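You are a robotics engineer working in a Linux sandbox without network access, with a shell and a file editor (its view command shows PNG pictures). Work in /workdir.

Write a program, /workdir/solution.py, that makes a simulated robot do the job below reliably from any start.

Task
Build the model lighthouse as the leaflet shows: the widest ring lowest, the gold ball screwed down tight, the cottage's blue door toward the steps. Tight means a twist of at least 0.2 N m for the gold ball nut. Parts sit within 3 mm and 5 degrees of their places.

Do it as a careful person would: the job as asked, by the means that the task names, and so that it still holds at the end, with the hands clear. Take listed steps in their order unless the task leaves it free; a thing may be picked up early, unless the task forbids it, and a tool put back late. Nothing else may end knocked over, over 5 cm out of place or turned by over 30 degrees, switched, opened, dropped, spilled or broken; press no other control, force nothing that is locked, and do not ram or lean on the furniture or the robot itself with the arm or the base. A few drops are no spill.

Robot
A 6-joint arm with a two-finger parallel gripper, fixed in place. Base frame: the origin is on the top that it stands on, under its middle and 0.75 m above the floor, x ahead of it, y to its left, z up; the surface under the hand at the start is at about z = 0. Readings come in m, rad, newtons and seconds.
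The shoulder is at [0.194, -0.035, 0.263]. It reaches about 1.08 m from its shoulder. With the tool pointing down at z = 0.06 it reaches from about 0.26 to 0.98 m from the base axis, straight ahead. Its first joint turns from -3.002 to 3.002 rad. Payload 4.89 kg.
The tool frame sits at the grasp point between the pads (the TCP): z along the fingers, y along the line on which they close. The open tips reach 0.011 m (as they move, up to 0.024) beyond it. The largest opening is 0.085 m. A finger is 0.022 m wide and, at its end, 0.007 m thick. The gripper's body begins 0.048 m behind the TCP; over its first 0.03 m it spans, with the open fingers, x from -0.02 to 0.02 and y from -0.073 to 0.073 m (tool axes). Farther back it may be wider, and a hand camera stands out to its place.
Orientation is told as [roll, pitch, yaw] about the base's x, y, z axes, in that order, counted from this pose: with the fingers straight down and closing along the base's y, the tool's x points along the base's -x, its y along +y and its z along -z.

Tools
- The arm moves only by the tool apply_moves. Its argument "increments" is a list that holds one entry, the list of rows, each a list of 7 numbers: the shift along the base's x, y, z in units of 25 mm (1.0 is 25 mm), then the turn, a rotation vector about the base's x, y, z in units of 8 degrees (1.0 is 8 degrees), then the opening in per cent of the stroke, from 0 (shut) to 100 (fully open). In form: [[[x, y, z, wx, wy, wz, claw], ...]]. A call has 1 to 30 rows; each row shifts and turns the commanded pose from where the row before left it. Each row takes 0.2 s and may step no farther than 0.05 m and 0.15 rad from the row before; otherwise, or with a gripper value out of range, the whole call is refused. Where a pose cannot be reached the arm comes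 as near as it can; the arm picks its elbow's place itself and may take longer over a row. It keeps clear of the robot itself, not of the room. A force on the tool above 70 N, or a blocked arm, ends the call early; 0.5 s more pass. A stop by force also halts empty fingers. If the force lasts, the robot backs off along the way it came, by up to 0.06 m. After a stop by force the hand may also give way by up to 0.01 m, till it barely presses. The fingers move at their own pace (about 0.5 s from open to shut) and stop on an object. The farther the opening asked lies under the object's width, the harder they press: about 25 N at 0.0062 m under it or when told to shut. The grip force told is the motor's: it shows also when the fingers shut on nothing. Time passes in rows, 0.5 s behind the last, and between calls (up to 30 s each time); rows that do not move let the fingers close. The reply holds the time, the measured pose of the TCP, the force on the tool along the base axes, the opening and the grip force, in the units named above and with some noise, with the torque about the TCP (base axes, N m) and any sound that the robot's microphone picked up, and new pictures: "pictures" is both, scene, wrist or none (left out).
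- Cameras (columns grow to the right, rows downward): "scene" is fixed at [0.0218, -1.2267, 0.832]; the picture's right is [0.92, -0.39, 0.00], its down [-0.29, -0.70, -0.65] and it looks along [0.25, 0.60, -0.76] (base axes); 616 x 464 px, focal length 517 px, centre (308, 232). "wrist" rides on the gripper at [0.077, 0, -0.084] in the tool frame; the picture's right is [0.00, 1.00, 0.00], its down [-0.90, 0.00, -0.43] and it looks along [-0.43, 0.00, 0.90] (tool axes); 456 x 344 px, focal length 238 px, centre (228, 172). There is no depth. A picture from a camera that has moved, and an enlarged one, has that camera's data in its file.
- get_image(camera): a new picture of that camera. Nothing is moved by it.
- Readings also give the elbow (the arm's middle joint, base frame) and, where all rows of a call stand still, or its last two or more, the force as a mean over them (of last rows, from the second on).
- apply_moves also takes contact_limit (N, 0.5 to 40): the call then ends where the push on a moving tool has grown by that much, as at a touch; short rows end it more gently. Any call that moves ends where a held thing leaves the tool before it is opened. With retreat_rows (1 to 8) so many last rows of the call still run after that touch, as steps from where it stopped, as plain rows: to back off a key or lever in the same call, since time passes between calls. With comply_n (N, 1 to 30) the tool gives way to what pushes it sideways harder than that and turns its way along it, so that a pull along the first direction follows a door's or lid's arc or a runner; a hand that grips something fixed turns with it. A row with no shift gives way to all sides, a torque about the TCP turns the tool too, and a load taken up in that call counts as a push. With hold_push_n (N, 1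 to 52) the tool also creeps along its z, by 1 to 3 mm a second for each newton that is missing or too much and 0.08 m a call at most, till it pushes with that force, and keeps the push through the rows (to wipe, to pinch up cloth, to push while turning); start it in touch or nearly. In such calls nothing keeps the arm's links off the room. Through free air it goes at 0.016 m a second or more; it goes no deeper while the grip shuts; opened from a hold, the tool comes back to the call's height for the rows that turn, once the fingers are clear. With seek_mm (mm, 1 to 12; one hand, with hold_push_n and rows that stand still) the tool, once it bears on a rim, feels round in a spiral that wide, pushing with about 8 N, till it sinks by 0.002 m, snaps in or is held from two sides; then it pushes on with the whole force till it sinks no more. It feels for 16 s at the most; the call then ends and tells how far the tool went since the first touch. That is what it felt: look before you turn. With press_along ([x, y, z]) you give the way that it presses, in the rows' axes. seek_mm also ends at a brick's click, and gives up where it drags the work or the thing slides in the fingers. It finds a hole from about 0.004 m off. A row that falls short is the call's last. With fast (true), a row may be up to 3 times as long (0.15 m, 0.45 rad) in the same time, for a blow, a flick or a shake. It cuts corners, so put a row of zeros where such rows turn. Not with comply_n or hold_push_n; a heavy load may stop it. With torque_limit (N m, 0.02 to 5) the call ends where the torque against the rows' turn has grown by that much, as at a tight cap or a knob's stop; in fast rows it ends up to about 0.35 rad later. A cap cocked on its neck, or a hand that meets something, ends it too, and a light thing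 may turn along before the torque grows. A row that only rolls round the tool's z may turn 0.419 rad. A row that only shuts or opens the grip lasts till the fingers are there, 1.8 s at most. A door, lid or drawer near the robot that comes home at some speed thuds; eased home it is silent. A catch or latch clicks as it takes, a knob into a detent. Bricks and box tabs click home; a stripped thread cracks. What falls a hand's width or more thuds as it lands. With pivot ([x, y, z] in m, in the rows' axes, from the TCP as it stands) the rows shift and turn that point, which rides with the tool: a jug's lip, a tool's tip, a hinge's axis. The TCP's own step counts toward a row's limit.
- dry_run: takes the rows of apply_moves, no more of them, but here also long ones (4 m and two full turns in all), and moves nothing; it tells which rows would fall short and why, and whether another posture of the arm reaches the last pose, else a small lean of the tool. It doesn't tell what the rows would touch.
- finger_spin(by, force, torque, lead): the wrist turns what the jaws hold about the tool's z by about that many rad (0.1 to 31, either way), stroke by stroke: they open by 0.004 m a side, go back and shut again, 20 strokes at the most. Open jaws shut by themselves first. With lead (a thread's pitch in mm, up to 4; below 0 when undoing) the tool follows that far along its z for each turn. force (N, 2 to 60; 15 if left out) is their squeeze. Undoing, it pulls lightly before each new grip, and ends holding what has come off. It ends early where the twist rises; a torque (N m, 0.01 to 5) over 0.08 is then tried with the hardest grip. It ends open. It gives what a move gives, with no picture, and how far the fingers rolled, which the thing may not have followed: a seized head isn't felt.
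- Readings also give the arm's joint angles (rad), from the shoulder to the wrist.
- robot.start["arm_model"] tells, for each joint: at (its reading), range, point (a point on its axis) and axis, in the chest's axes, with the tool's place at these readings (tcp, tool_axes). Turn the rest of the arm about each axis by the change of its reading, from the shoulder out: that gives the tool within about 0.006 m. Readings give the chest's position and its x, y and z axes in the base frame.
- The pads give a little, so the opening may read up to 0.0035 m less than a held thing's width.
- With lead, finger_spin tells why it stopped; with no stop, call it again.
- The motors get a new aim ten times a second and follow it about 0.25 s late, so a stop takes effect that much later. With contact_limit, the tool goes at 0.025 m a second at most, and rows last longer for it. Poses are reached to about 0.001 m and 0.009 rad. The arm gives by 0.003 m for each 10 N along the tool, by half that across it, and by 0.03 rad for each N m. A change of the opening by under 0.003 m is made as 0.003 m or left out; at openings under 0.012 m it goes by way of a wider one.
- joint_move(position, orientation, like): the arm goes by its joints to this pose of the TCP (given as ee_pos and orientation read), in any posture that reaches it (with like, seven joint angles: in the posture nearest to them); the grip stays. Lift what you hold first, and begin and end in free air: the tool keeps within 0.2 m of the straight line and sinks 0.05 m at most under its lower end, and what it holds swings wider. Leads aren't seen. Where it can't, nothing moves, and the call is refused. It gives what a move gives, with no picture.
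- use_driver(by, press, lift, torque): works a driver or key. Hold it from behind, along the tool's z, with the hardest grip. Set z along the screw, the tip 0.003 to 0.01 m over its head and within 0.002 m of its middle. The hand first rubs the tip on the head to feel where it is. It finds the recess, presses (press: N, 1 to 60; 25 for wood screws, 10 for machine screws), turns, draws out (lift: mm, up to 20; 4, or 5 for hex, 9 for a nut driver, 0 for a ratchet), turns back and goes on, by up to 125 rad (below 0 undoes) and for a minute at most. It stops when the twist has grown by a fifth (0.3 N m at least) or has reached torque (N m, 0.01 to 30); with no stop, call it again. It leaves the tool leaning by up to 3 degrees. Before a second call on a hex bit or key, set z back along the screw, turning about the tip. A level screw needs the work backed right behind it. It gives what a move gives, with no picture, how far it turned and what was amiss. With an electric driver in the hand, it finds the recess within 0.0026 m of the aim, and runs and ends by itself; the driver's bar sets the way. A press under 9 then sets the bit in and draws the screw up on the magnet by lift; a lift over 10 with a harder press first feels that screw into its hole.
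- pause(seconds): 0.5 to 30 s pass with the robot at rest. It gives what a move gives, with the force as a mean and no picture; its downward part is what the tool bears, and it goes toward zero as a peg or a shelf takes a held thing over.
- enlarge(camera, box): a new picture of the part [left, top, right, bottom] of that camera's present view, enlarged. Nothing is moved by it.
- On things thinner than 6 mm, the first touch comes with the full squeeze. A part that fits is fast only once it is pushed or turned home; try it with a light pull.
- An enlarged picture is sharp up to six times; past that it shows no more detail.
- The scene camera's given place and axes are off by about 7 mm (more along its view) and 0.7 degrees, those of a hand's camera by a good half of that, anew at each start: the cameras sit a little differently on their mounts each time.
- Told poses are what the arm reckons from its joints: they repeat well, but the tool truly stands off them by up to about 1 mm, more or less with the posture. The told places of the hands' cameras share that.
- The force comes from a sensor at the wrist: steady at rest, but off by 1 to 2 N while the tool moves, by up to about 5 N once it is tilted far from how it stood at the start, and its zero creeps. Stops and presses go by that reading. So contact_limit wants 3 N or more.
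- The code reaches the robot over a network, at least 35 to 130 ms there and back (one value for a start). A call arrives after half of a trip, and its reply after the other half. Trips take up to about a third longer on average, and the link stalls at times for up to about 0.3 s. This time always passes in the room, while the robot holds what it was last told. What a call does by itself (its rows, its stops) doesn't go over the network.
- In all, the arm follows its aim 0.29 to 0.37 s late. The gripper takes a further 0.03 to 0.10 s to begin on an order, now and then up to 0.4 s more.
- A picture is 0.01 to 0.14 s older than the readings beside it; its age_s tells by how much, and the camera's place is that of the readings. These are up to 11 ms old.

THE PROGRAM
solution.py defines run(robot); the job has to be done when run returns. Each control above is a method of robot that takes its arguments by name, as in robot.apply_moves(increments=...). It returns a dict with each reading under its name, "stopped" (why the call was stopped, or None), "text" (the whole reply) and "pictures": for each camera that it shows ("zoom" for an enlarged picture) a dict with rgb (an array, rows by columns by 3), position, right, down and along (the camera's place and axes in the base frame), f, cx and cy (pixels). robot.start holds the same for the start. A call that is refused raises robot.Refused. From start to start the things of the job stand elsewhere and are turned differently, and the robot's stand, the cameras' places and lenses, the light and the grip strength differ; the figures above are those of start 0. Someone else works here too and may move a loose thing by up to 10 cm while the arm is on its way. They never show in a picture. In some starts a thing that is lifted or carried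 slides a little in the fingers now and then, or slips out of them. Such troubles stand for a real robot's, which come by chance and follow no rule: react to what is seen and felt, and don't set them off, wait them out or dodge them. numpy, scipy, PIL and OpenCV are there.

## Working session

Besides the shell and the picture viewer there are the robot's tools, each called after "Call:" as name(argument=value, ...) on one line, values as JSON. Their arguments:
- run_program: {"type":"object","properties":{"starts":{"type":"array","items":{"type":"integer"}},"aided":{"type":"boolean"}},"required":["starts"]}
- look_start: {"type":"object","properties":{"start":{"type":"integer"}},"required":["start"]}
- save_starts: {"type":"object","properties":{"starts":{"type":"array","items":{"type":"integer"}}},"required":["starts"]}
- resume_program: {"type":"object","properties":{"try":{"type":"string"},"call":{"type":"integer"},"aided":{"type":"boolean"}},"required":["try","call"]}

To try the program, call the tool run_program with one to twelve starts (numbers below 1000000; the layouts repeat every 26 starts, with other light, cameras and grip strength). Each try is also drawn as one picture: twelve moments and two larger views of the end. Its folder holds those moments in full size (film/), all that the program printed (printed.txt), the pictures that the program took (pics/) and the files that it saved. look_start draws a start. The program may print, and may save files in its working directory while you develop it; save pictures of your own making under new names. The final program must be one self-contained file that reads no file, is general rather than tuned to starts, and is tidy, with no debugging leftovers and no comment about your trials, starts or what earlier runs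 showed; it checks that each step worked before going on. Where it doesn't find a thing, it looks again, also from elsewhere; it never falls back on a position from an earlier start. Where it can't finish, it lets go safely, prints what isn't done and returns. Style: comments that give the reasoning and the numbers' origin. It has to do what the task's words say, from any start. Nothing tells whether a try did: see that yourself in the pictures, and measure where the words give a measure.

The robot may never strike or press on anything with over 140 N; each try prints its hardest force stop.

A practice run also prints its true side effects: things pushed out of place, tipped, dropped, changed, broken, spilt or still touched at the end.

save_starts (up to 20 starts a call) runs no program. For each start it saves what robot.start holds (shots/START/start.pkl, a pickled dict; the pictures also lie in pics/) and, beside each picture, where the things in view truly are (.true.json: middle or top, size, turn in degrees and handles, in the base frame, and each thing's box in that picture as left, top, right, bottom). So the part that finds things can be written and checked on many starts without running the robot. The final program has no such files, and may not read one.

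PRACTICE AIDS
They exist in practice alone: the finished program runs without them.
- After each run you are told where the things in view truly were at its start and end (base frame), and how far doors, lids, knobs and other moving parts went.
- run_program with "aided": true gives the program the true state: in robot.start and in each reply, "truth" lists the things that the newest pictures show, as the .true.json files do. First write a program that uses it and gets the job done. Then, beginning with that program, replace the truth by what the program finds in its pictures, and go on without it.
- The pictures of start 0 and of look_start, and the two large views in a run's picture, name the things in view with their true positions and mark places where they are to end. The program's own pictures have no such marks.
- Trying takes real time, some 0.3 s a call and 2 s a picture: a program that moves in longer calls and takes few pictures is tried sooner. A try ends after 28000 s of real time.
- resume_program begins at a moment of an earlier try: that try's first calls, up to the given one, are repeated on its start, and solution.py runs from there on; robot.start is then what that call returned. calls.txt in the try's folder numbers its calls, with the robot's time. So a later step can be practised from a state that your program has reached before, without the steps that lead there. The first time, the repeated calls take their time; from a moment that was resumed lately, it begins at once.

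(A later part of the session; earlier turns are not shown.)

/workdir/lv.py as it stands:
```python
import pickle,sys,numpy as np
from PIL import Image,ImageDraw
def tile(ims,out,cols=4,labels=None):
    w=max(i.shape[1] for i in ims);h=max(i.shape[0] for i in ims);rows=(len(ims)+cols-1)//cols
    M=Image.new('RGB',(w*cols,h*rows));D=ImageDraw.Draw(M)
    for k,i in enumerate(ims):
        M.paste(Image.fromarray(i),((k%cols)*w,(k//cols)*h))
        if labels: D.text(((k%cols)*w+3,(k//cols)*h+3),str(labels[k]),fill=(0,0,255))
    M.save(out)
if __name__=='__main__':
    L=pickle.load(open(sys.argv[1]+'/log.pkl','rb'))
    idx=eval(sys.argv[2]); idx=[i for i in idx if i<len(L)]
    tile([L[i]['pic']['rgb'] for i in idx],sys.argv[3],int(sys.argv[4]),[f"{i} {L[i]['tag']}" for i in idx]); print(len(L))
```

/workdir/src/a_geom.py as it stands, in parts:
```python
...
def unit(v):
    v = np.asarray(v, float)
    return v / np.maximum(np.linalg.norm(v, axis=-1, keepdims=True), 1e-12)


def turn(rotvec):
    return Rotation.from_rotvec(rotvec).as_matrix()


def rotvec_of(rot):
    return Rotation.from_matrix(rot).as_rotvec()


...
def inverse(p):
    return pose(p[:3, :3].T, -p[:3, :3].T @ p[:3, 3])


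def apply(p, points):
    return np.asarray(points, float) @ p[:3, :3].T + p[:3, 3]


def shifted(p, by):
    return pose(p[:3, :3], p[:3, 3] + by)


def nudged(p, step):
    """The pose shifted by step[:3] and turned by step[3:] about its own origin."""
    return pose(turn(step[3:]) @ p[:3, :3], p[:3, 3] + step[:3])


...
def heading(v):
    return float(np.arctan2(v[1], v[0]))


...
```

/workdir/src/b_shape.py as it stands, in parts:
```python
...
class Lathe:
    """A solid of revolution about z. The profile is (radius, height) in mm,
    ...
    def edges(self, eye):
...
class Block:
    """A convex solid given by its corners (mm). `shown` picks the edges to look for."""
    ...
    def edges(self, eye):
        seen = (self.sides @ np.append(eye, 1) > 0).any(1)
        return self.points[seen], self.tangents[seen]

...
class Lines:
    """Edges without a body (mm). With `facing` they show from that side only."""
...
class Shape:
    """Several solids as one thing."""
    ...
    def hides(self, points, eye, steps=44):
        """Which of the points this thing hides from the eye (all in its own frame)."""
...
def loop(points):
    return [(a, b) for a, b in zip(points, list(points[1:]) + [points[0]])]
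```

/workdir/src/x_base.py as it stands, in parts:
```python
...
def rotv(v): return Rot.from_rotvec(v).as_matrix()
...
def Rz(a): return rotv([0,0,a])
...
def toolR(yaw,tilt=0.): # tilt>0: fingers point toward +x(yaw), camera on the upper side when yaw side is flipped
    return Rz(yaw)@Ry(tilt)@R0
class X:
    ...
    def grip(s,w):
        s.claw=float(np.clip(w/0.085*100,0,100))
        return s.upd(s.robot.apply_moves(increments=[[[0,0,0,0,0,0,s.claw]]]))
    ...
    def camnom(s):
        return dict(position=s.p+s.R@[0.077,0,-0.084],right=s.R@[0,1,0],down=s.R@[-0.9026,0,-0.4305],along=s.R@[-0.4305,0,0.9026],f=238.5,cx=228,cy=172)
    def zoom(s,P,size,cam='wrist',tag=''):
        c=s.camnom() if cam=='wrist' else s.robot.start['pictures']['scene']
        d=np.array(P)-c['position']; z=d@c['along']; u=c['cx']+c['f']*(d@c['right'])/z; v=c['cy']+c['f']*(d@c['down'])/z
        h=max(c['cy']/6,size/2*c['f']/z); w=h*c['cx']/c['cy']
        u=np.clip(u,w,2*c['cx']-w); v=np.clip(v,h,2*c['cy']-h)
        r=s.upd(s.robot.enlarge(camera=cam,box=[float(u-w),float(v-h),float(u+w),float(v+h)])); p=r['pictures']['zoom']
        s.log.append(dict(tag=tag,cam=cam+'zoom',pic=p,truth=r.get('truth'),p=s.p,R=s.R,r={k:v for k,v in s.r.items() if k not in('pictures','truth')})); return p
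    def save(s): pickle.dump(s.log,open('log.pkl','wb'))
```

View /workdir/v/a.png

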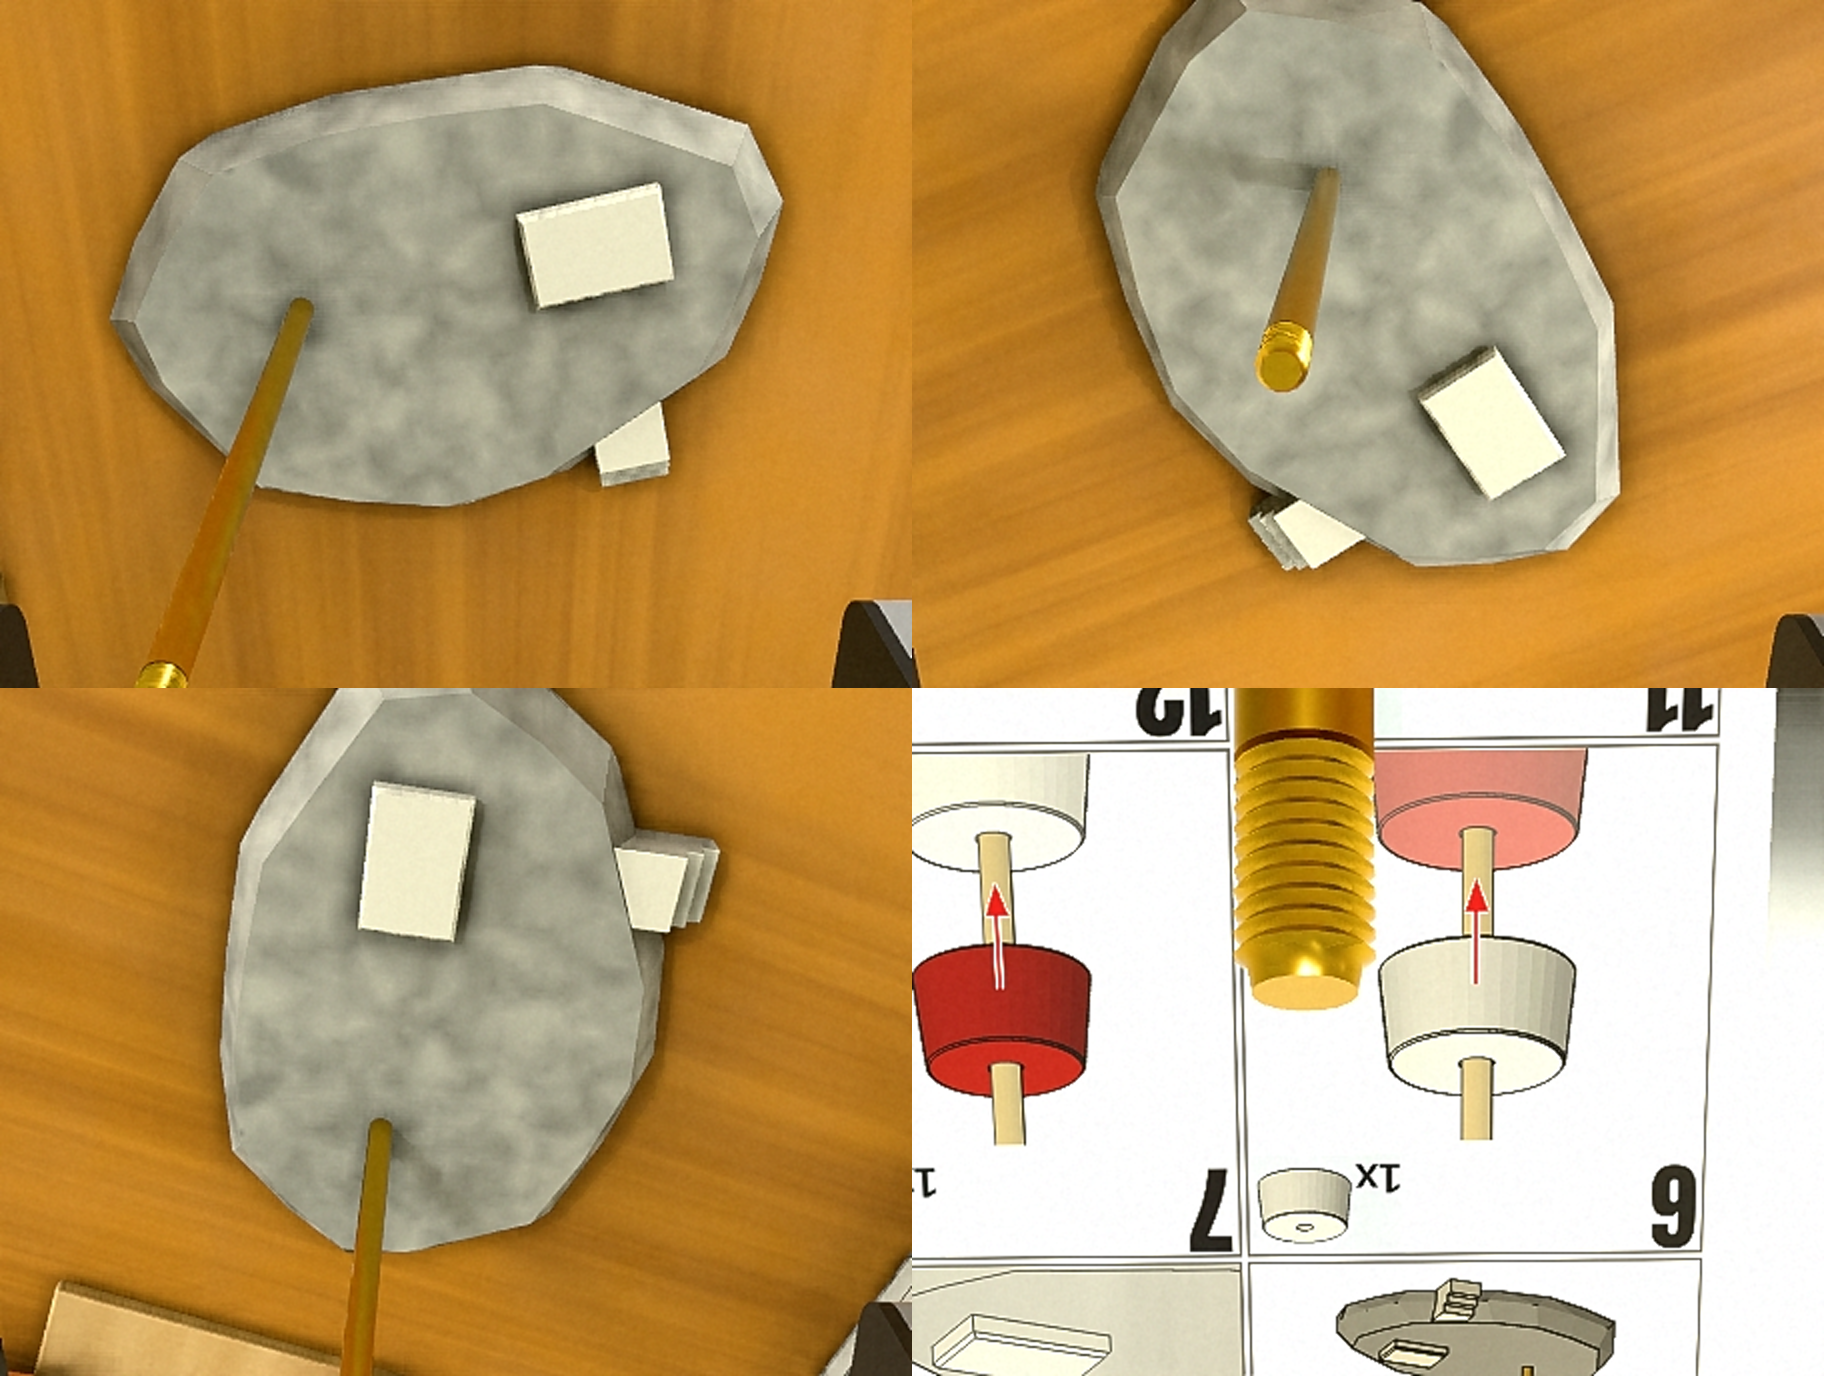

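```bash
cd /workdir; cat > src/d_view.py <<'E'


# ----------------------------------------------------------------------------
# Pictures, and fitting a shape's edges to them
# ----------------------------------------------------------------------------

class Mount:
    """How a camera truly sits: a shift and a turn (its own axes) from where it is told to be."""

    def __init__(self):
        self.error = np.zeros(6)

    def pose(self):
        return pose(turn(self.error[3:]), self.error[:3])


class View:
    """A picture with its camera. `screens` lists (shape, pose) of things that may block the view."""

    def __init__(self, picture, mount, screens=()):
        self.picture, self.mount, self.screens = picture, mount, list(screens)
        self.rgb = np.asarray(picture["rgb"], np.float32)
        self.f = picture["f"]
        self.centre = np.array([picture["cx"], picture["cy"]]) - 0.5    # pixel k spans k to k + 1
        self.size = np.array(self.rgb.shape[1::-1])
        left, _, right = np.linalg.svd(np.c_[picture["right"], picture["down"], picture["along"]])
        self.told = pose(left @ right, picture["position"])
        self._blurred = {}

    @property
    def eye(self):
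        return self.told @ self.mount.pose()

    def project(self, points):
        local = apply(inverse(self.eye), points)
        return self.centre + self.f * local[..., :2] / np.maximum(local[..., 2:], 1e-3)

    def frames(self, pixels, margin=0):
        return ((pixels >= margin) & (pixels <= self.size - 1 - margin)).all(-1)

    def ray(self, pixels):
        flat = (np.asarray(pixels, float) - self.centre) / self.f
        return np.concatenate([flat, np.ones_like(flat[..., :1])], -1) @ self.eye[:3, :3].T

    def on_level(self, pixels, height):
        """Where the rays through these pixels meet a level plane."""
        ray, eye = self.ray(pixels), self.eye[:3, 3]
        return eye + ray * ((height - eye[2]) / np.minimum(ray[..., 2:], -1e-3))

    def scale(self, point):
        """Pixels to the metre at that point."""
        return self.f / max(apply(inverse(self.eye), point)[2], 0.02)

    def blurred(self, sigma):
        sigma = round(2 * sigma) / 2
        if sigma not in self._blurred:
            self._blurred[sigma] = cv2.GaussianBlur(self.rgb, (0, 0), sigma)
        return self._blurred[sigma]

    def colours(self, pixels, sigma=1.0):
        flat = np.asarray(pixels, np.float32).reshape(-1, pixels.shape[-2], 2)
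        out = cv2.remap(self.blurred(sigma), flat, None, cv2.INTER_LINEAR, borderMode=cv2.BORDER_REPLICATE)
        return out.reshape(pixels.shape[:-1] + (3,))

    def blocked(self, points):
        out = np.zeros(len(points), bool)
        for shape, where in self.screens:
            back = inverse(where)
            out |= shape.hides(apply(back, points), apply(back, self.eye[:3, 3]), steps=24)
        return out


class Trace:
    """A shape's edge points in one view, each with the picture's edges that lie near it."""

    CHOICES = 3

    def __init__(self, view, shape, where, reach):
        self.view = view
        local, tangent = shape.edges(apply(inverse(where), view.eye[:3, 3]))
        self.expected = len(local)
        points = apply(where, local)
        pixels = view.project(points)
        along = view.project(points + 0.1 * MM * tangent @ where[:3, :3].T) - pixels
        self.scale = view.f / np.maximum(apply(inverse(view.eye), points)[:, 2], 0.02)
        # An edge seen end-on has no direction in the picture.
        keep = view.frames(pixels, 3) & (np.linalg.norm(along, axis=1) > 0.02 * MM * self.scale)
        keep[keep] = ~view.blocked(points[keep])
        self.local, self.pixels, self.scale = local[keep], pixels[keep], self.scale[keep]
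        along = unit(along[keep])
        self.normal = np.c_[-along[:, 1], along[:, 0]]
        self.offset = self.strength = np.zeros((0, self.CHOICES))
        if len(self.local):
            self._search(along, reach * np.median(self.scale) + 2.5)

    def _search(self, along, reach_px):
        stride = max(1.0, reach_px / 24)
        count = int(reach_px / stride) + 2
        steps = np.arange(-count, count + 1) * stride
        line = self.pixels[:, None] + steps[:, None] * self.normal[:, None]
        rows = [self.view.colours(line + k * stride * along[:, None], stride) for k in (-1.5, 0, 1.5)]
        mean = sum(rows) / 3
        across = np.linalg.norm(mean[:, 2:] - mean[:, :-2], axis=2) / 2
        # A true edge changes across its line, not along it: this drops edges that merely cross.
        lengthwise = np.linalg.norm(rows[2] - rows[0], axis=2)[:, 1:-1] / 3
        before, here, after = across[:, :-2], across[:, 1:-1], across[:, 2:]
        peak = (here >= before) & (here > after) & self.view.frames(line[:, 2:-2], 1)
        strength = np.where(peak, np.maximum(here - 2 * lengthwise[:, 1:-1], 0), 0)
        offset = steps[2:-2] + stride * 0.5 * (before - after) / np.minimum(before - 2 * here + after, -1e-6)
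        best = np.argsort(-strength, axis=1)[:, :self.CHOICES]
        self.offset = np.take_along_axis(offset, best, 1)
        # Grain and wood figure stay under about 2 grey levels a pixel; from 8 on an edge is plain.
        self.strength = np.clip((np.take_along_axis(strength, best, 1) - 1.5) / 6, 0, 1)

    def misfit(self, where, slack):
        """Each point's distance (m) from its likeliest edge, and how far that match is trusted."""
        moved = ((self.view.project(apply(where, self.local)) - self.pixels) * self.normal).sum(1)
        off = (moved[:, None] - self.offset) / self.scale[:, None]
        trust = self.strength * np.exp(-0.5 * off ** 2 / (slack ** 2 + (0.6 / self.scale[:, None]) ** 2))
        best = trust.argmax(1)[:, None]
        return np.take_along_axis(off, best, 1)[:, 0], np.take_along_axis(trust, best, 1)[:, 0]

    def slopes(self, where):
        """How the misfits change with the thing's pose and with the camera's mount."""
        points, eye = apply(where, self.local), self.view.eye
        seen = apply(inverse(eye), points)
        push = np.c_[self.normal, -(self.normal * seen[:, :2]).sum(1) / seen[:, 2]]
        world = push @ eye[:3, :3].T
        return np.c_[world, np.cross(points - where[:3, 3], world)], -np.c_[push, np.cross(seen, push)]


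class Fit:
    """A pose with its evidence: `score` is the share of the edge points that lie on an edge,
    `seen` the share of them that the pictures hold at all."""

    def __init__(self, where, score, seen):
        self.pose, self.score, self.seen = where, score, seen


FREE = np.array([0.02, 0.02, 0.02, 0.5, 0.5, 0.5])      # how far a pose may stray from its guess
FLAT = np.array([0.02, 0.02, 1e-5, 1e-5, 1e-5, 0.5])    # ... when the thing is known to lie level


def fit(shape, guess, views, reach, spread=FREE, finest=0.15 * MM, mount=None):
    """Pull the shape's edges onto the pictures' edges, from up to `reach` away.

    The arm's told pose is off by some tenths of a millimetre, differently for each view, so
    every view after the first may shift by that much. With `mount`, the camera's seat is
    solved for too (the task gives about 4 mm and 0.4 degrees for it)."""
    where, shifts = guess.copy(), np.zeros((len(views), 3))
    sigma = np.r_[spread, [4 * MM] * 3, [0.4 * DEG] * 3,
                  np.repeat([0.3 * MM if len(views) > 1 else 1e-6], 3 * len(views))]
    slack, last = reach / 2, 0
    while last < 2:
        last += slack <= finest
        traces = [Trace(view, shape, shifted(where, shift), 2.5 * slack) for view, shift in zip(views, shifts)]
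        for _ in range(3):
            state = np.r_[where[:3, 3] - guess[:3, 3], rotvec_of(where[:3, :3] @ guess[:3, :3].T),
                          mount.error if mount else np.zeros(6), shifts.ravel()]
            normal, pull = np.diag(sigma ** -2.0), state / sigma ** 2
            for k, trace in enumerate(traces):
                if len(trace.local) < 8:
                    continue
                off, trust = trace.misfit(shifted(where, shifts[k]), slack)
                by_pose, by_mount = trace.slopes(shifted(where, shifts[k]))
                rows = np.zeros((len(off), len(sigma)))
                rows[:, :6], rows[:, 12 + 3 * k:15 + 3 * k] = by_pose, by_pose[:, :3]
                if mount:
                    rows[:, 6:12] = by_mount
                # Neighbouring points err together: a view counts as 60 measurements at the most.
                weight = trust * min(1, 60 / len(off)) / ((slack / 2) ** 2 + (0.3 / trace.scale) ** 2)
                normal += rows.T @ (rows * weight[:, None])
                pull += rows.T @ (off * weight)
            step = -np.linalg.solve(normal, pull)
            where, shifts = nudged(where, step[:6]), shifts + step[12:].reshape(-1, 3)
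            if mount:
                mount.error = mount.error + step[6:12]
        slack = max(slack * 0.6, finest)
    trust = np.concatenate([t.misfit(shifted(where, s), 1.5 * finest)[1] for t, s in zip(traces, shifts)])
    found = Fit(where, float(trust.sum() / max(len(trust), 12)),
                len(trust) / max(sum(t.expected for t in traces), 1))
    found.shifts = shifts
    return found
E
cat > meas.py <<'E'
import pickle,numpy as np,cv2,sys,time
from scipy.optimize import least_squares
for f in('a_geom','b_shape','d_view'): exec(open(f'src/{f}.py').read())
from lv import tile
def draw(view,items,s=2):
    im=cv2.resize(view.picture['rgb'],None,fx=s,fy=s,interpolation=cv2.INTER_CUBIC)
    for shape,where in items:
        t=Trace(view,shape,where,0.5e-3)
        if not len(t.local): continue
        off,tr=t.misfit(where,0.25e-3)
        for p,q in zip(t.pixels,tr):
            cv2.circle(im,tuple(np.round(((p+.5)*s-.5)*16).astype(int)),20,(0,255,0) if q>0.4 else (0,80,255),-1,cv2.LINE_AA,4)
    return im
def tri(obs,x0=(0.3,-0.6,0.02)):
    r=least_squares(lambda X:np.concatenate([v.project(X)-uv for v,uv in obs]),x0); return r.x,np.abs(r.fun).max()
def fitgeo(make,par,where,views,slacks=(1.0,.6,.4,.25,.15,.15),spread=FREE):
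    """fit shape params (mm) + pose"""
    par=np.array(par,float)
    for sl in slacks:
        sl*=MM
        F=fit(make(*par),where,views,2*sl,spread,finest=sl); where=F.pose
        sh=make(*par); rows=[];offs=[];ws=[]
        alt=[make(*(par+0.02*np.eye(len(par))[j])) for j in range(len(par))]
        from scipy.spatial import cKDTree
        for k,(v,s) in enumerate(zip(views,F.shifts)):
            w=shifted(where,s); t=Trace(v,sh,w,2.5*sl)
            if len(t.local)<8: continue
            off,tr=t.misfit(w,sl); bp,_=t.slopes(w); eye=apply(inverse(w),v.eye[:3,3])
            J=np.zeros((len(off),len(par)+6+3*len(views))); J[:,len(par):len(par)+6]=bp; J[:,len(par)+6+3*k:len(par)+9+3*k]=bp[:,:3]
            for j,a in enumerate(alt):
                pts=np.vstack([q.edges(eye)[0] for q in a.solids]); d,i=cKDTree(pts).query(t.local)
                J[:,j]=(((pts[i]-t.local)@w[:3,:3].T)*bp[:,:3]).sum(1)/0.02*(d<0.2e-3)
            rows.append(J);offs.append(off);ws.append(tr/((sl/2)**2+(0.3/t.scale)**2))
        J=np.vstack(rows);off=np.concatenate(offs);w=np.concatenate(ws)
        sig=np.r_[[0.7]*len(par),spread,[0.2*MM]*3*len(views)]
        st=-np.linalg.solve(J.T@(J*w[:,None])+np.diag(sig**-2.),J.T@(off*w)+np.r_[np.zeros(len(par)+6),F.shifts.ravel()/(0.2*MM)**2])
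        par=par+st[:len(par)]; where=nudged(where,st[len(par):len(par)+6])
    F=fit(make(*par),where,views,0.4*MM,spread)
    return par,F
L4=pickle.load(open('runs/004_start2/log.pkl','rb')); L5=pickle.load(open('runs/005_start2/log.pkl','rb'))
M=Mount(); M.error=np.array([2.96,4.84,-1.32,-3.4,-3.0,7.5])*1e-3
V4=[View(l['pic'],M) for l in L4]; V5=[View(l['pic'],M if l['cam'].startswith('wrist') else Mount()) for l in L5]
E
cat > m2.py <<'E'
exec(open('meas.py').read())
def rock(px,py,a,b,zt,rt,rr): 
    top=[(px-a,py-b,zt),(px+a,py-b,zt),(px+a,py+b,zt),(px-a,py+b,zt)]
    return Shape(Lines(loop(top),3*MM), Lathe([(0,25),(rr,25),(rr,220),(rt,220.5),(rt,223),(0,223)],step=1.2*MM))
W=pose(turn(UP*103*DEG),[0.26165,-0.64478,0])
vs=[V5[i] for i in(16,17,20,21,24,25,26,28,30)]
par=[95,-1.4,21,13.7,31.5,3,4]
for it in range(2):
    t=time.time(); F=fit(rock(*par),W,vs,1.5*MM,np.array([.02,.02,.02,1e-5,1e-5,.5]),mount=M); print(time.time()-t,F.score,F.seen,M.error*1e3,F.pose[:3,3],heading(F.pose[:3,0])/DEG); print(F.shifts.T*1e3); W=F.pose
    par,F=fitgeo(rock,par,W,vs,(.3,.2,.15),np.array([.02,.02,.02,1e-5,1e-5,.5])); print(par,F.score); W=F.pose
tile([draw(v,[(rock(*par),shifted(W,s))],1.3) for v,s in zip(vs,F.shifts)],'v/a.png',3)
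E
python3 m2.py
```

```text
0.17488479614257812 0.6940704514241651 0.19189327860441252 [ 3.28825926  4.69471923 -0.67941005 -3.50264569 -3.91851877  2.63598629] [ 2.61759306e-01 -6.44624894e-01  2.75126895e-05] 102.91337652625317
[[ 0.36852435  0.04657574 -0.17880866 -0.00798246 -0.8789973   0.57213597
  -0.06969125  0.01126209  0.13700611]
 [ 0.05882274  0.3185035  -0.13326904  0.0365759   0.15143853 -0.02350719
  -0.09005934 -0.31491071 -0.00355948]
 [-1.28576048 -0.04757784  0.51867064 -0.01436183  1.35786812 -0.28614202
  -0.15824062  0.02250907 -0.10695885]]
[95.0308937  -1.00112393 20.95590003 13.7690836  31.3243327   3.02972085
  3.96513912] 0.6995743141536872
0.10804557800292969 0.6959826640449795 0.19189327860441252 [ 3.22726444  4.85195814 -0.79423763 -3.3474506  -4.30581731  4.34645892] [ 2.61931034e-01 -6.44645353e-01  7.05228754e-05] 102.62626218263108
[[ 0.31854003 -0.10288971 -0.15903823 -0.07694837 -0.01057366  0.0881662
  -0.1375025   0.21812827 -0.13789451]
 [-0.01726772  0.14013293  0.03801965  0.05041373  0.23844982 -0.05662533
  -0.13452113 -0.30336113  0.04474447]
 [-1.19954045 -0.01193778  0.17039709  0.19009037  1.24561979 -0.17518749
  -0.15908581 -0.04287265 -0.01744507]]
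[95.00307094 -0.9651841  20.89944778 13.77772681 31.11580004  3.02928332
  3.96445377] 0.6975243875372429
```

View /workdir/v/a.png

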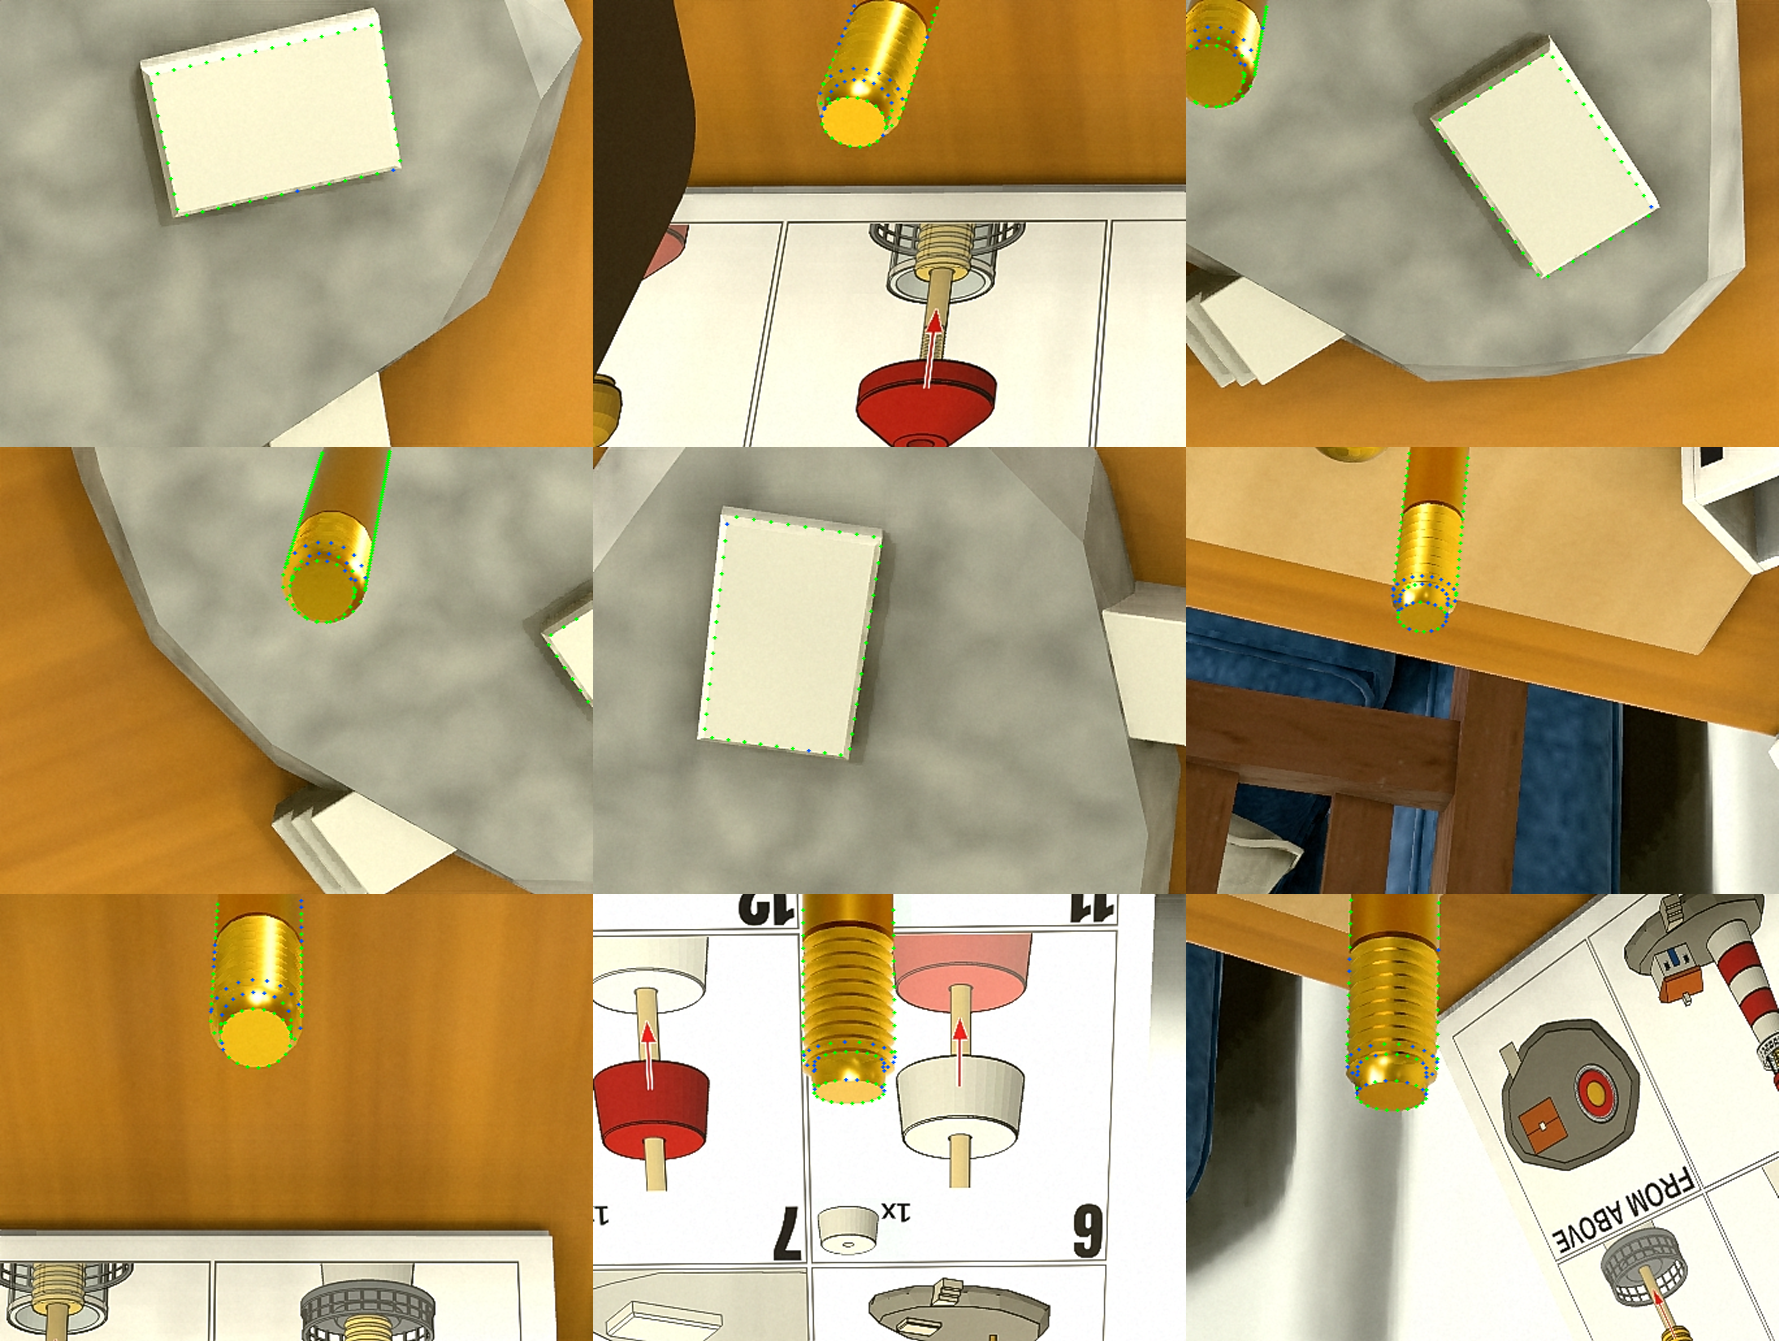

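```bash
cd /workdir; cat > m3.py <<'E'
exec(open('meas.py').read())
M.error=np.array([3.2,4.8,-0.8,-3.4,-4.2,4.3])*1e-3
T={}
for l in L4+L5:
    for t in l['truth'] or []: T[t['name']]=t
def views(n): return [v for v,l in zip(V4,L4) if l['tag']==n]+[v for v,l in zip(V5,L5) if l['tag']==n]
ring=lambda rb,rt,h,rh: Shape(Lathe([(rh,0),(rb,0),(rt,h),(rh,h)]))
ims=[]
def go(n,make,par,extra=[]):
    t=T[n]; W=pose(turn(UP*t['yaw']*DEG),[*t['centre'][:2],0.008]); vs=views(n)+extra
    sp=np.array([.01,.01,.0003,.002,.002,.1])
    F=fit(make(*par),W,vs,1.5*MM,sp)
    par,F=fitgeo(make,par,F.pose,vs,(.6,.4,.3,.2,.15,.15),sp); print(n,np.round(par,2),round(F.score,2),np.round((F.pose[:3,3]-W[:3,3])*1e3,2),np.round(F.pose[:2,2]/DEG,2),np.round(F.shifts.ravel()*1e3,2))
    ims.extend(draw(v,[(make(*par),shifted(F.pose,s))],1) for v,s in zip(vs,F.shifts))
for k,n in enumerate(['widest white tower ring','wide red tower ring','middle white tower ring','narrow red tower ring','narrowest white tower ring']):
    go(n,ring,[30-2.3*k,27.7-2.3*k,26,4.6])
ims=ims[:2]
go('gallery',lambda r,ri,h,hf,rb,rb2,hb,rh:Shape(Lathe([(rh,0),(r,0),(r,hf),(rb2,hf),(rb,hb),(rh,hb)]),Lathe([(ri,h-1.5),(r,h-1.5),(r,h),(ri,h)])),[29,27.5,16,4,14,15,8,4.6])
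go('yellow lens',lambda r,rt,h,rh:Shape(Lathe([(rh,0),(rt,0),(r,2),(r,h-2),(rt,h),(rh,h)],step=1.2*MM)),[10,9,24,4.6])
go('lantern glass',lambda r,ri,h,hb:Shape(Lathe([(ri,0),(r,0),(r,h),(ri,h)],opaque=False)),[18.5,16,32,3],[V5[33]])
go('round red roof',lambda r,h1,rt,h,rh:Shape(Lathe([(rh,0),(r,0),(r,h1),(rt,h),(rh,h)])),[24,6,10,21,4.6],[V5[32]])
go('white cottage',lambda a,b,h,w:Shape(Block(box((-a,a),(b-w,b),(0,h))),Block(box((-a,a),(-b,w-b),(0,h))),Block(box((a-w,a),(-b,b),(0,h))),Block(box((-a,w-a),(-b,b),(0,h)))),[26,18.5,30,3.5])
go('cottage roof',lambda a,b,z0,z1,z2,c,z3,cx:Shape(Block(box((-a,a),(-b,b),(z0,z1))+box((-a,a),(0,),(z2,))),Block(box((cx-c,cx+c),(-c,c),(15,z3)))),[29,22,5,9,24,3.5,33,0])
tile(ims,'v/a.png',4)
E
python3 m3.py
```

```text
widest white tower ring [30.04 27.39 25.25  4.48] 0.91 [-0.27  0.57  0.92] [-0.12  0.3 ] [ 0.21 -0.06  0.21 -0.21  0.06 -0.25]
wide red tower ring [27.76 25.16 25.19  4.51] 0.88 [-0.18  0.72  0.39] [-0.34  0.32] [ 0.08 -0.02  0.17 -0.08  0.02 -0.19]
middle white tower ring [25.56 22.95 25.17  4.52] 0.89 [-0.4   0.54  0.52] [-0.17  0.65] [ 0.11 -0.26  0.28 -0.11  0.26 -0.46]
narrow red tower ring [22.98 20.59 25.35  4.52] 0.86 [0.05 0.65 0.61] [-0.24  0.22] [ 0.22  0.03  0.3  -0.22 -0.03 -0.29]
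narrowest white tower ring [20.88 18.23 25.2   4.5 ] 0.9 [0.02 0.76 1.13] [-0.21  0.32] [ 0.14 -0.08  0.7  -0.14  0.08 -0.68]
gallery [28.49 26.7  16.71  5.83 13.64 15.13  9.7   4.52] 0.77 [-0.02  0.81 -1.46] [-0.1   0.07] [ 0.1  -0.06  0.   -0.1   0.06 -0.01]
yellow lens [10.27  9.5  24.02  4.52] 0.82 [-0.13  0.57  0.08] [-0.15 -0.14] [-0.22 -0.06 -0.05 -0.05 -0.28  0.02  0.27  0.35  0.02]
lantern glass [18.88 15.95 32.1   3.  ] 0.57 [-0.19  0.55 -0.17] [-0.29 -0.05] [ 0.11 -0.07 -0.28  0.08 -0.09 -0.24 -0.17  0.13  0.29 -0.01  0.03  0.26]
round red roof [23.92  6.96  9.34 20.54  4.48] 0.85 [-0.24  0.45  0.99] [-0.28 -0.28] [ 0.04  0.09 -0.4  -0.12 -0.27  0.09  0.13  0.07  0.09 -0.05  0.11  0.22]
white cottage [25.88 18.92 29.64  3.99] 0.84 [-0.39  0.5   0.77] [-0.4  -0.14] [ 0.07  0.07  0.02 -0.2  -0.29 -0.04  0.12  0.22  0.02]
cottage roof [2.899e+01 2.202e+01 4.780e+00 9.830e+00 2.381e+01 3.940e+00 3.163e+01
 3.000e-02] 0.85 [-0.28  0.49  1.4 ] [-0.17 -0.06] [-0.08  0.09  0.02 -0.21 -0.18  0.11  0.05  0.05  0.04  0.24  0.04 -0.17]
```

View /workdir/v/a.png

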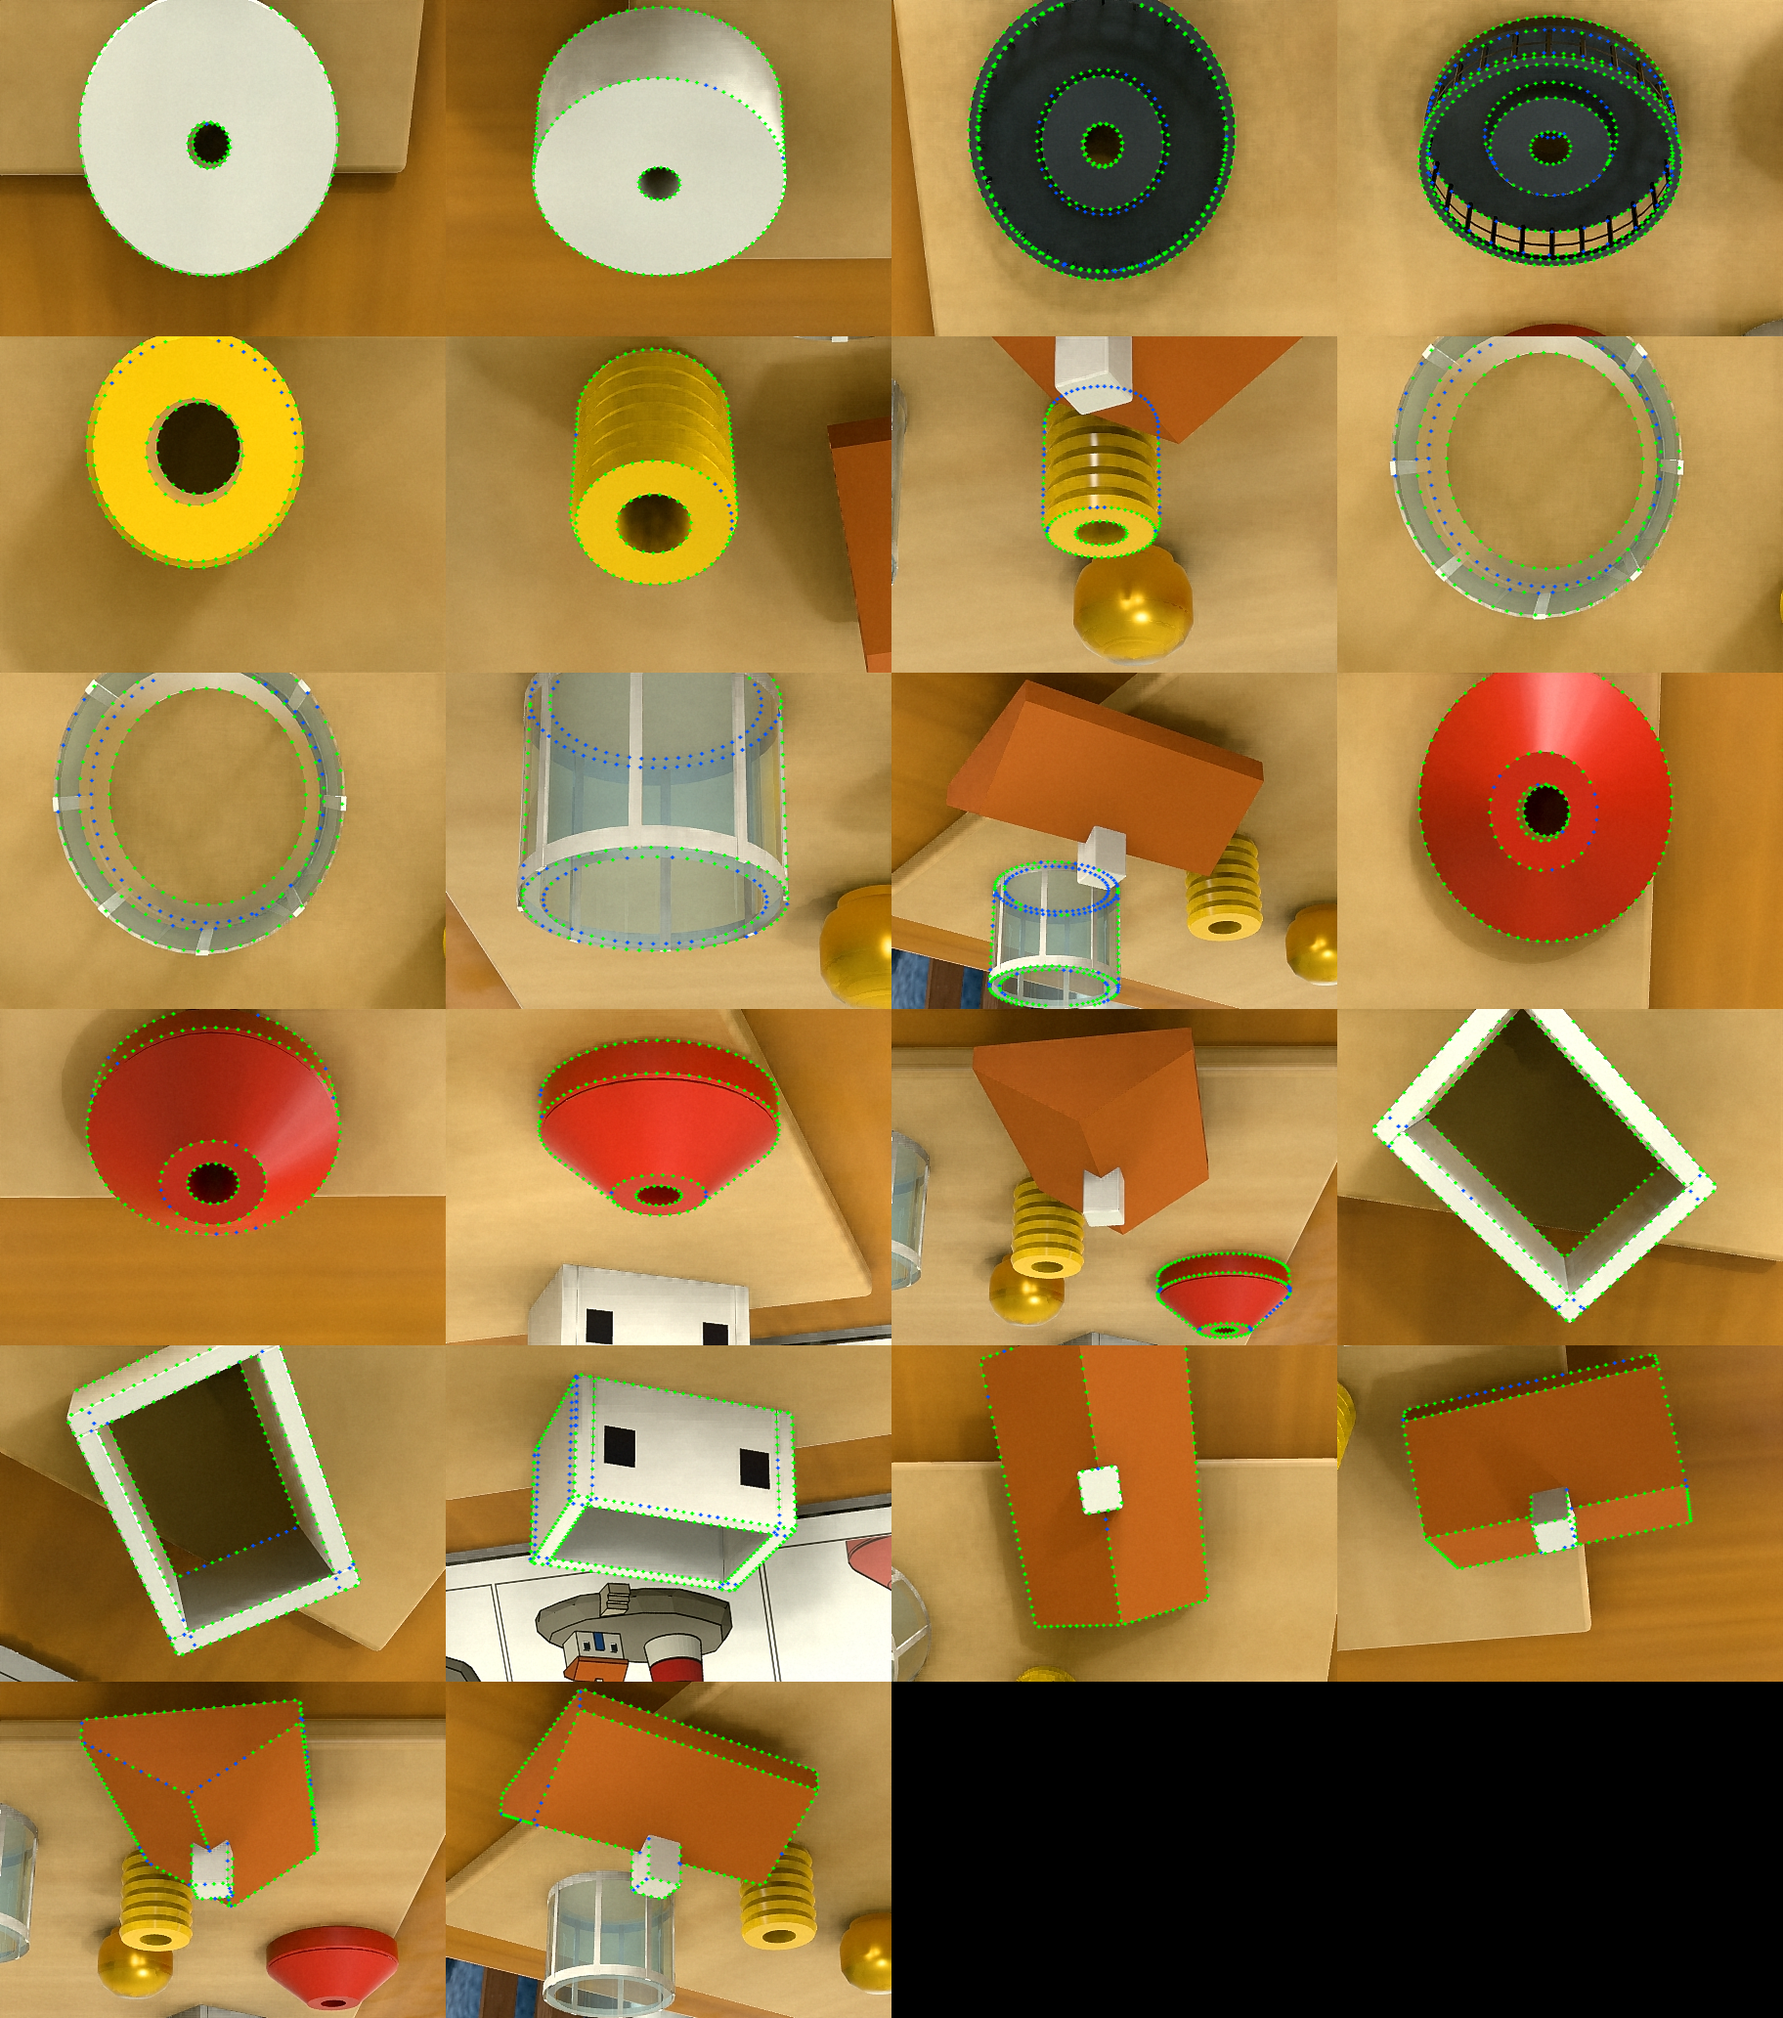

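```bash
cd /workdir; cat > src/e3.py <<'E'
def run(robot):
    x=X(robot); T=dict(x.truth)
    x.go([0.3,-0.4,0.35],toolR(0))
    sc=robot.start['pictures']['scene']
    P=np.array([0.25,-0.80,0.50])
    x.go([0.3,-0.4,0.45]); x.go([0.25,-0.7,0.45])
    D=toolR(-np.pi/2)   # camera toward the base
    x.go(x.p,D)
    def RX(a): return rotv([a,0,0])
    H=RX(-1.75)@D
    x.go(P,H); print(x.p,x.r['joint angles'])
    for spin in(0.4,0.4+np.pi/2,0.4,0.4-np.pi/2):
        R=H@Rz(spin); x.go(P,R)
        for w in (0.085,0.03):
            x.grip(w); x.zoom(P-R[:,2]*0.05,0.17,'scene','hand')
        x.zoom(P-R[:,2]*0.2,0.45,'scene','arm'); print(x.p,x.r['joint angles'])
    x.go(P,H); x.go([0.25,-0.7,0.4],D)
    for n,yaw,w,dz in(('gallery',0,0.075,0.012),('wide red tower ring',0.6,0.075,0.008),('round red roof',0,0.066,0.013),('cottage roof',0.14,0.062,0.012),('gold ball nut',0,0.044,0.014),('white cottage',-2.217,0.056,0.011)):
        c=np.array(T[n]['centre'])+[0,0.0003,0]; 
        if n=='white cottage': continue
        R=toolR(yaw); x.grip(w)
        x.go([c[0],c[1],0.32],R); x.go(c+[0,0,0.06]); x.go(c+[0,0,0.06]); x.go(c+[0,0,dz+0.004],step=0.01,contact_limit=5); p0=x.p.copy()
        f0=np.array(robot.pause(seconds=0.5)['ft_force'])
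        x.grip(0); print(n,x.r['opening'],x.r['grip_force'],x.r['ft_force'])
        x.go(c+[0,0,0.1]); print(np.array(robot.pause(seconds=0.5)['ft_force'])-f0,x.r['opening'],x.r['stopped']); x.zoom(x.p+x.R[:,2]*0.012,0.07,tag=n)
        x.go([c[0],c[1],0.32]); x.go([0.25,-0.7,0.45],D); x.go([0.25,-0.7,0.55],RX(-1.4)@D); x.go([0.2,-0.62,0.68],RX(-2.6)@D); x.zoom(x.p+x.R[:,2]*0.012,0.07,'scene',tag=n); print(x.p,x.r['joint angles'])
        x.go([0.25,-0.7,0.55],RX(-1.4)@D); x.go([0.25,-0.7,0.45],D)
        if n=='wide red tower ring':
            x.go([0.2619,-0.6446,0.27],R); x.go([0.2619,-0.6446,0.26],R); x.go([0.2619,-0.6446,0.26],R); x.zoom([0.2619,-0.6446,0.23],0.07,tag=n)
            r=x.go([0.2619,-0.6446,0.20],R,step=0.01,contact_limit=5); print(r['text'])
            if x.p[2]<0.22:
                r=x.grip(0.075); print(r['text']); r=robot.pause(seconds=1); print(r['text']); x.go(x.p+[0,0,0.12]); continue
            x.go(x.p+[0,0,0.08])
        x.go([c[0],c[1],0.32],R); x.go(p0+[0,0,0.02]); x.go(p0,step=0.01,contact_limit=5); x.grip(w); x.go([c[0],c[1],0.32])
    x.save()
E
cat src/x_base.py src/e3.py > solution.py
```

```text
(no output)
```

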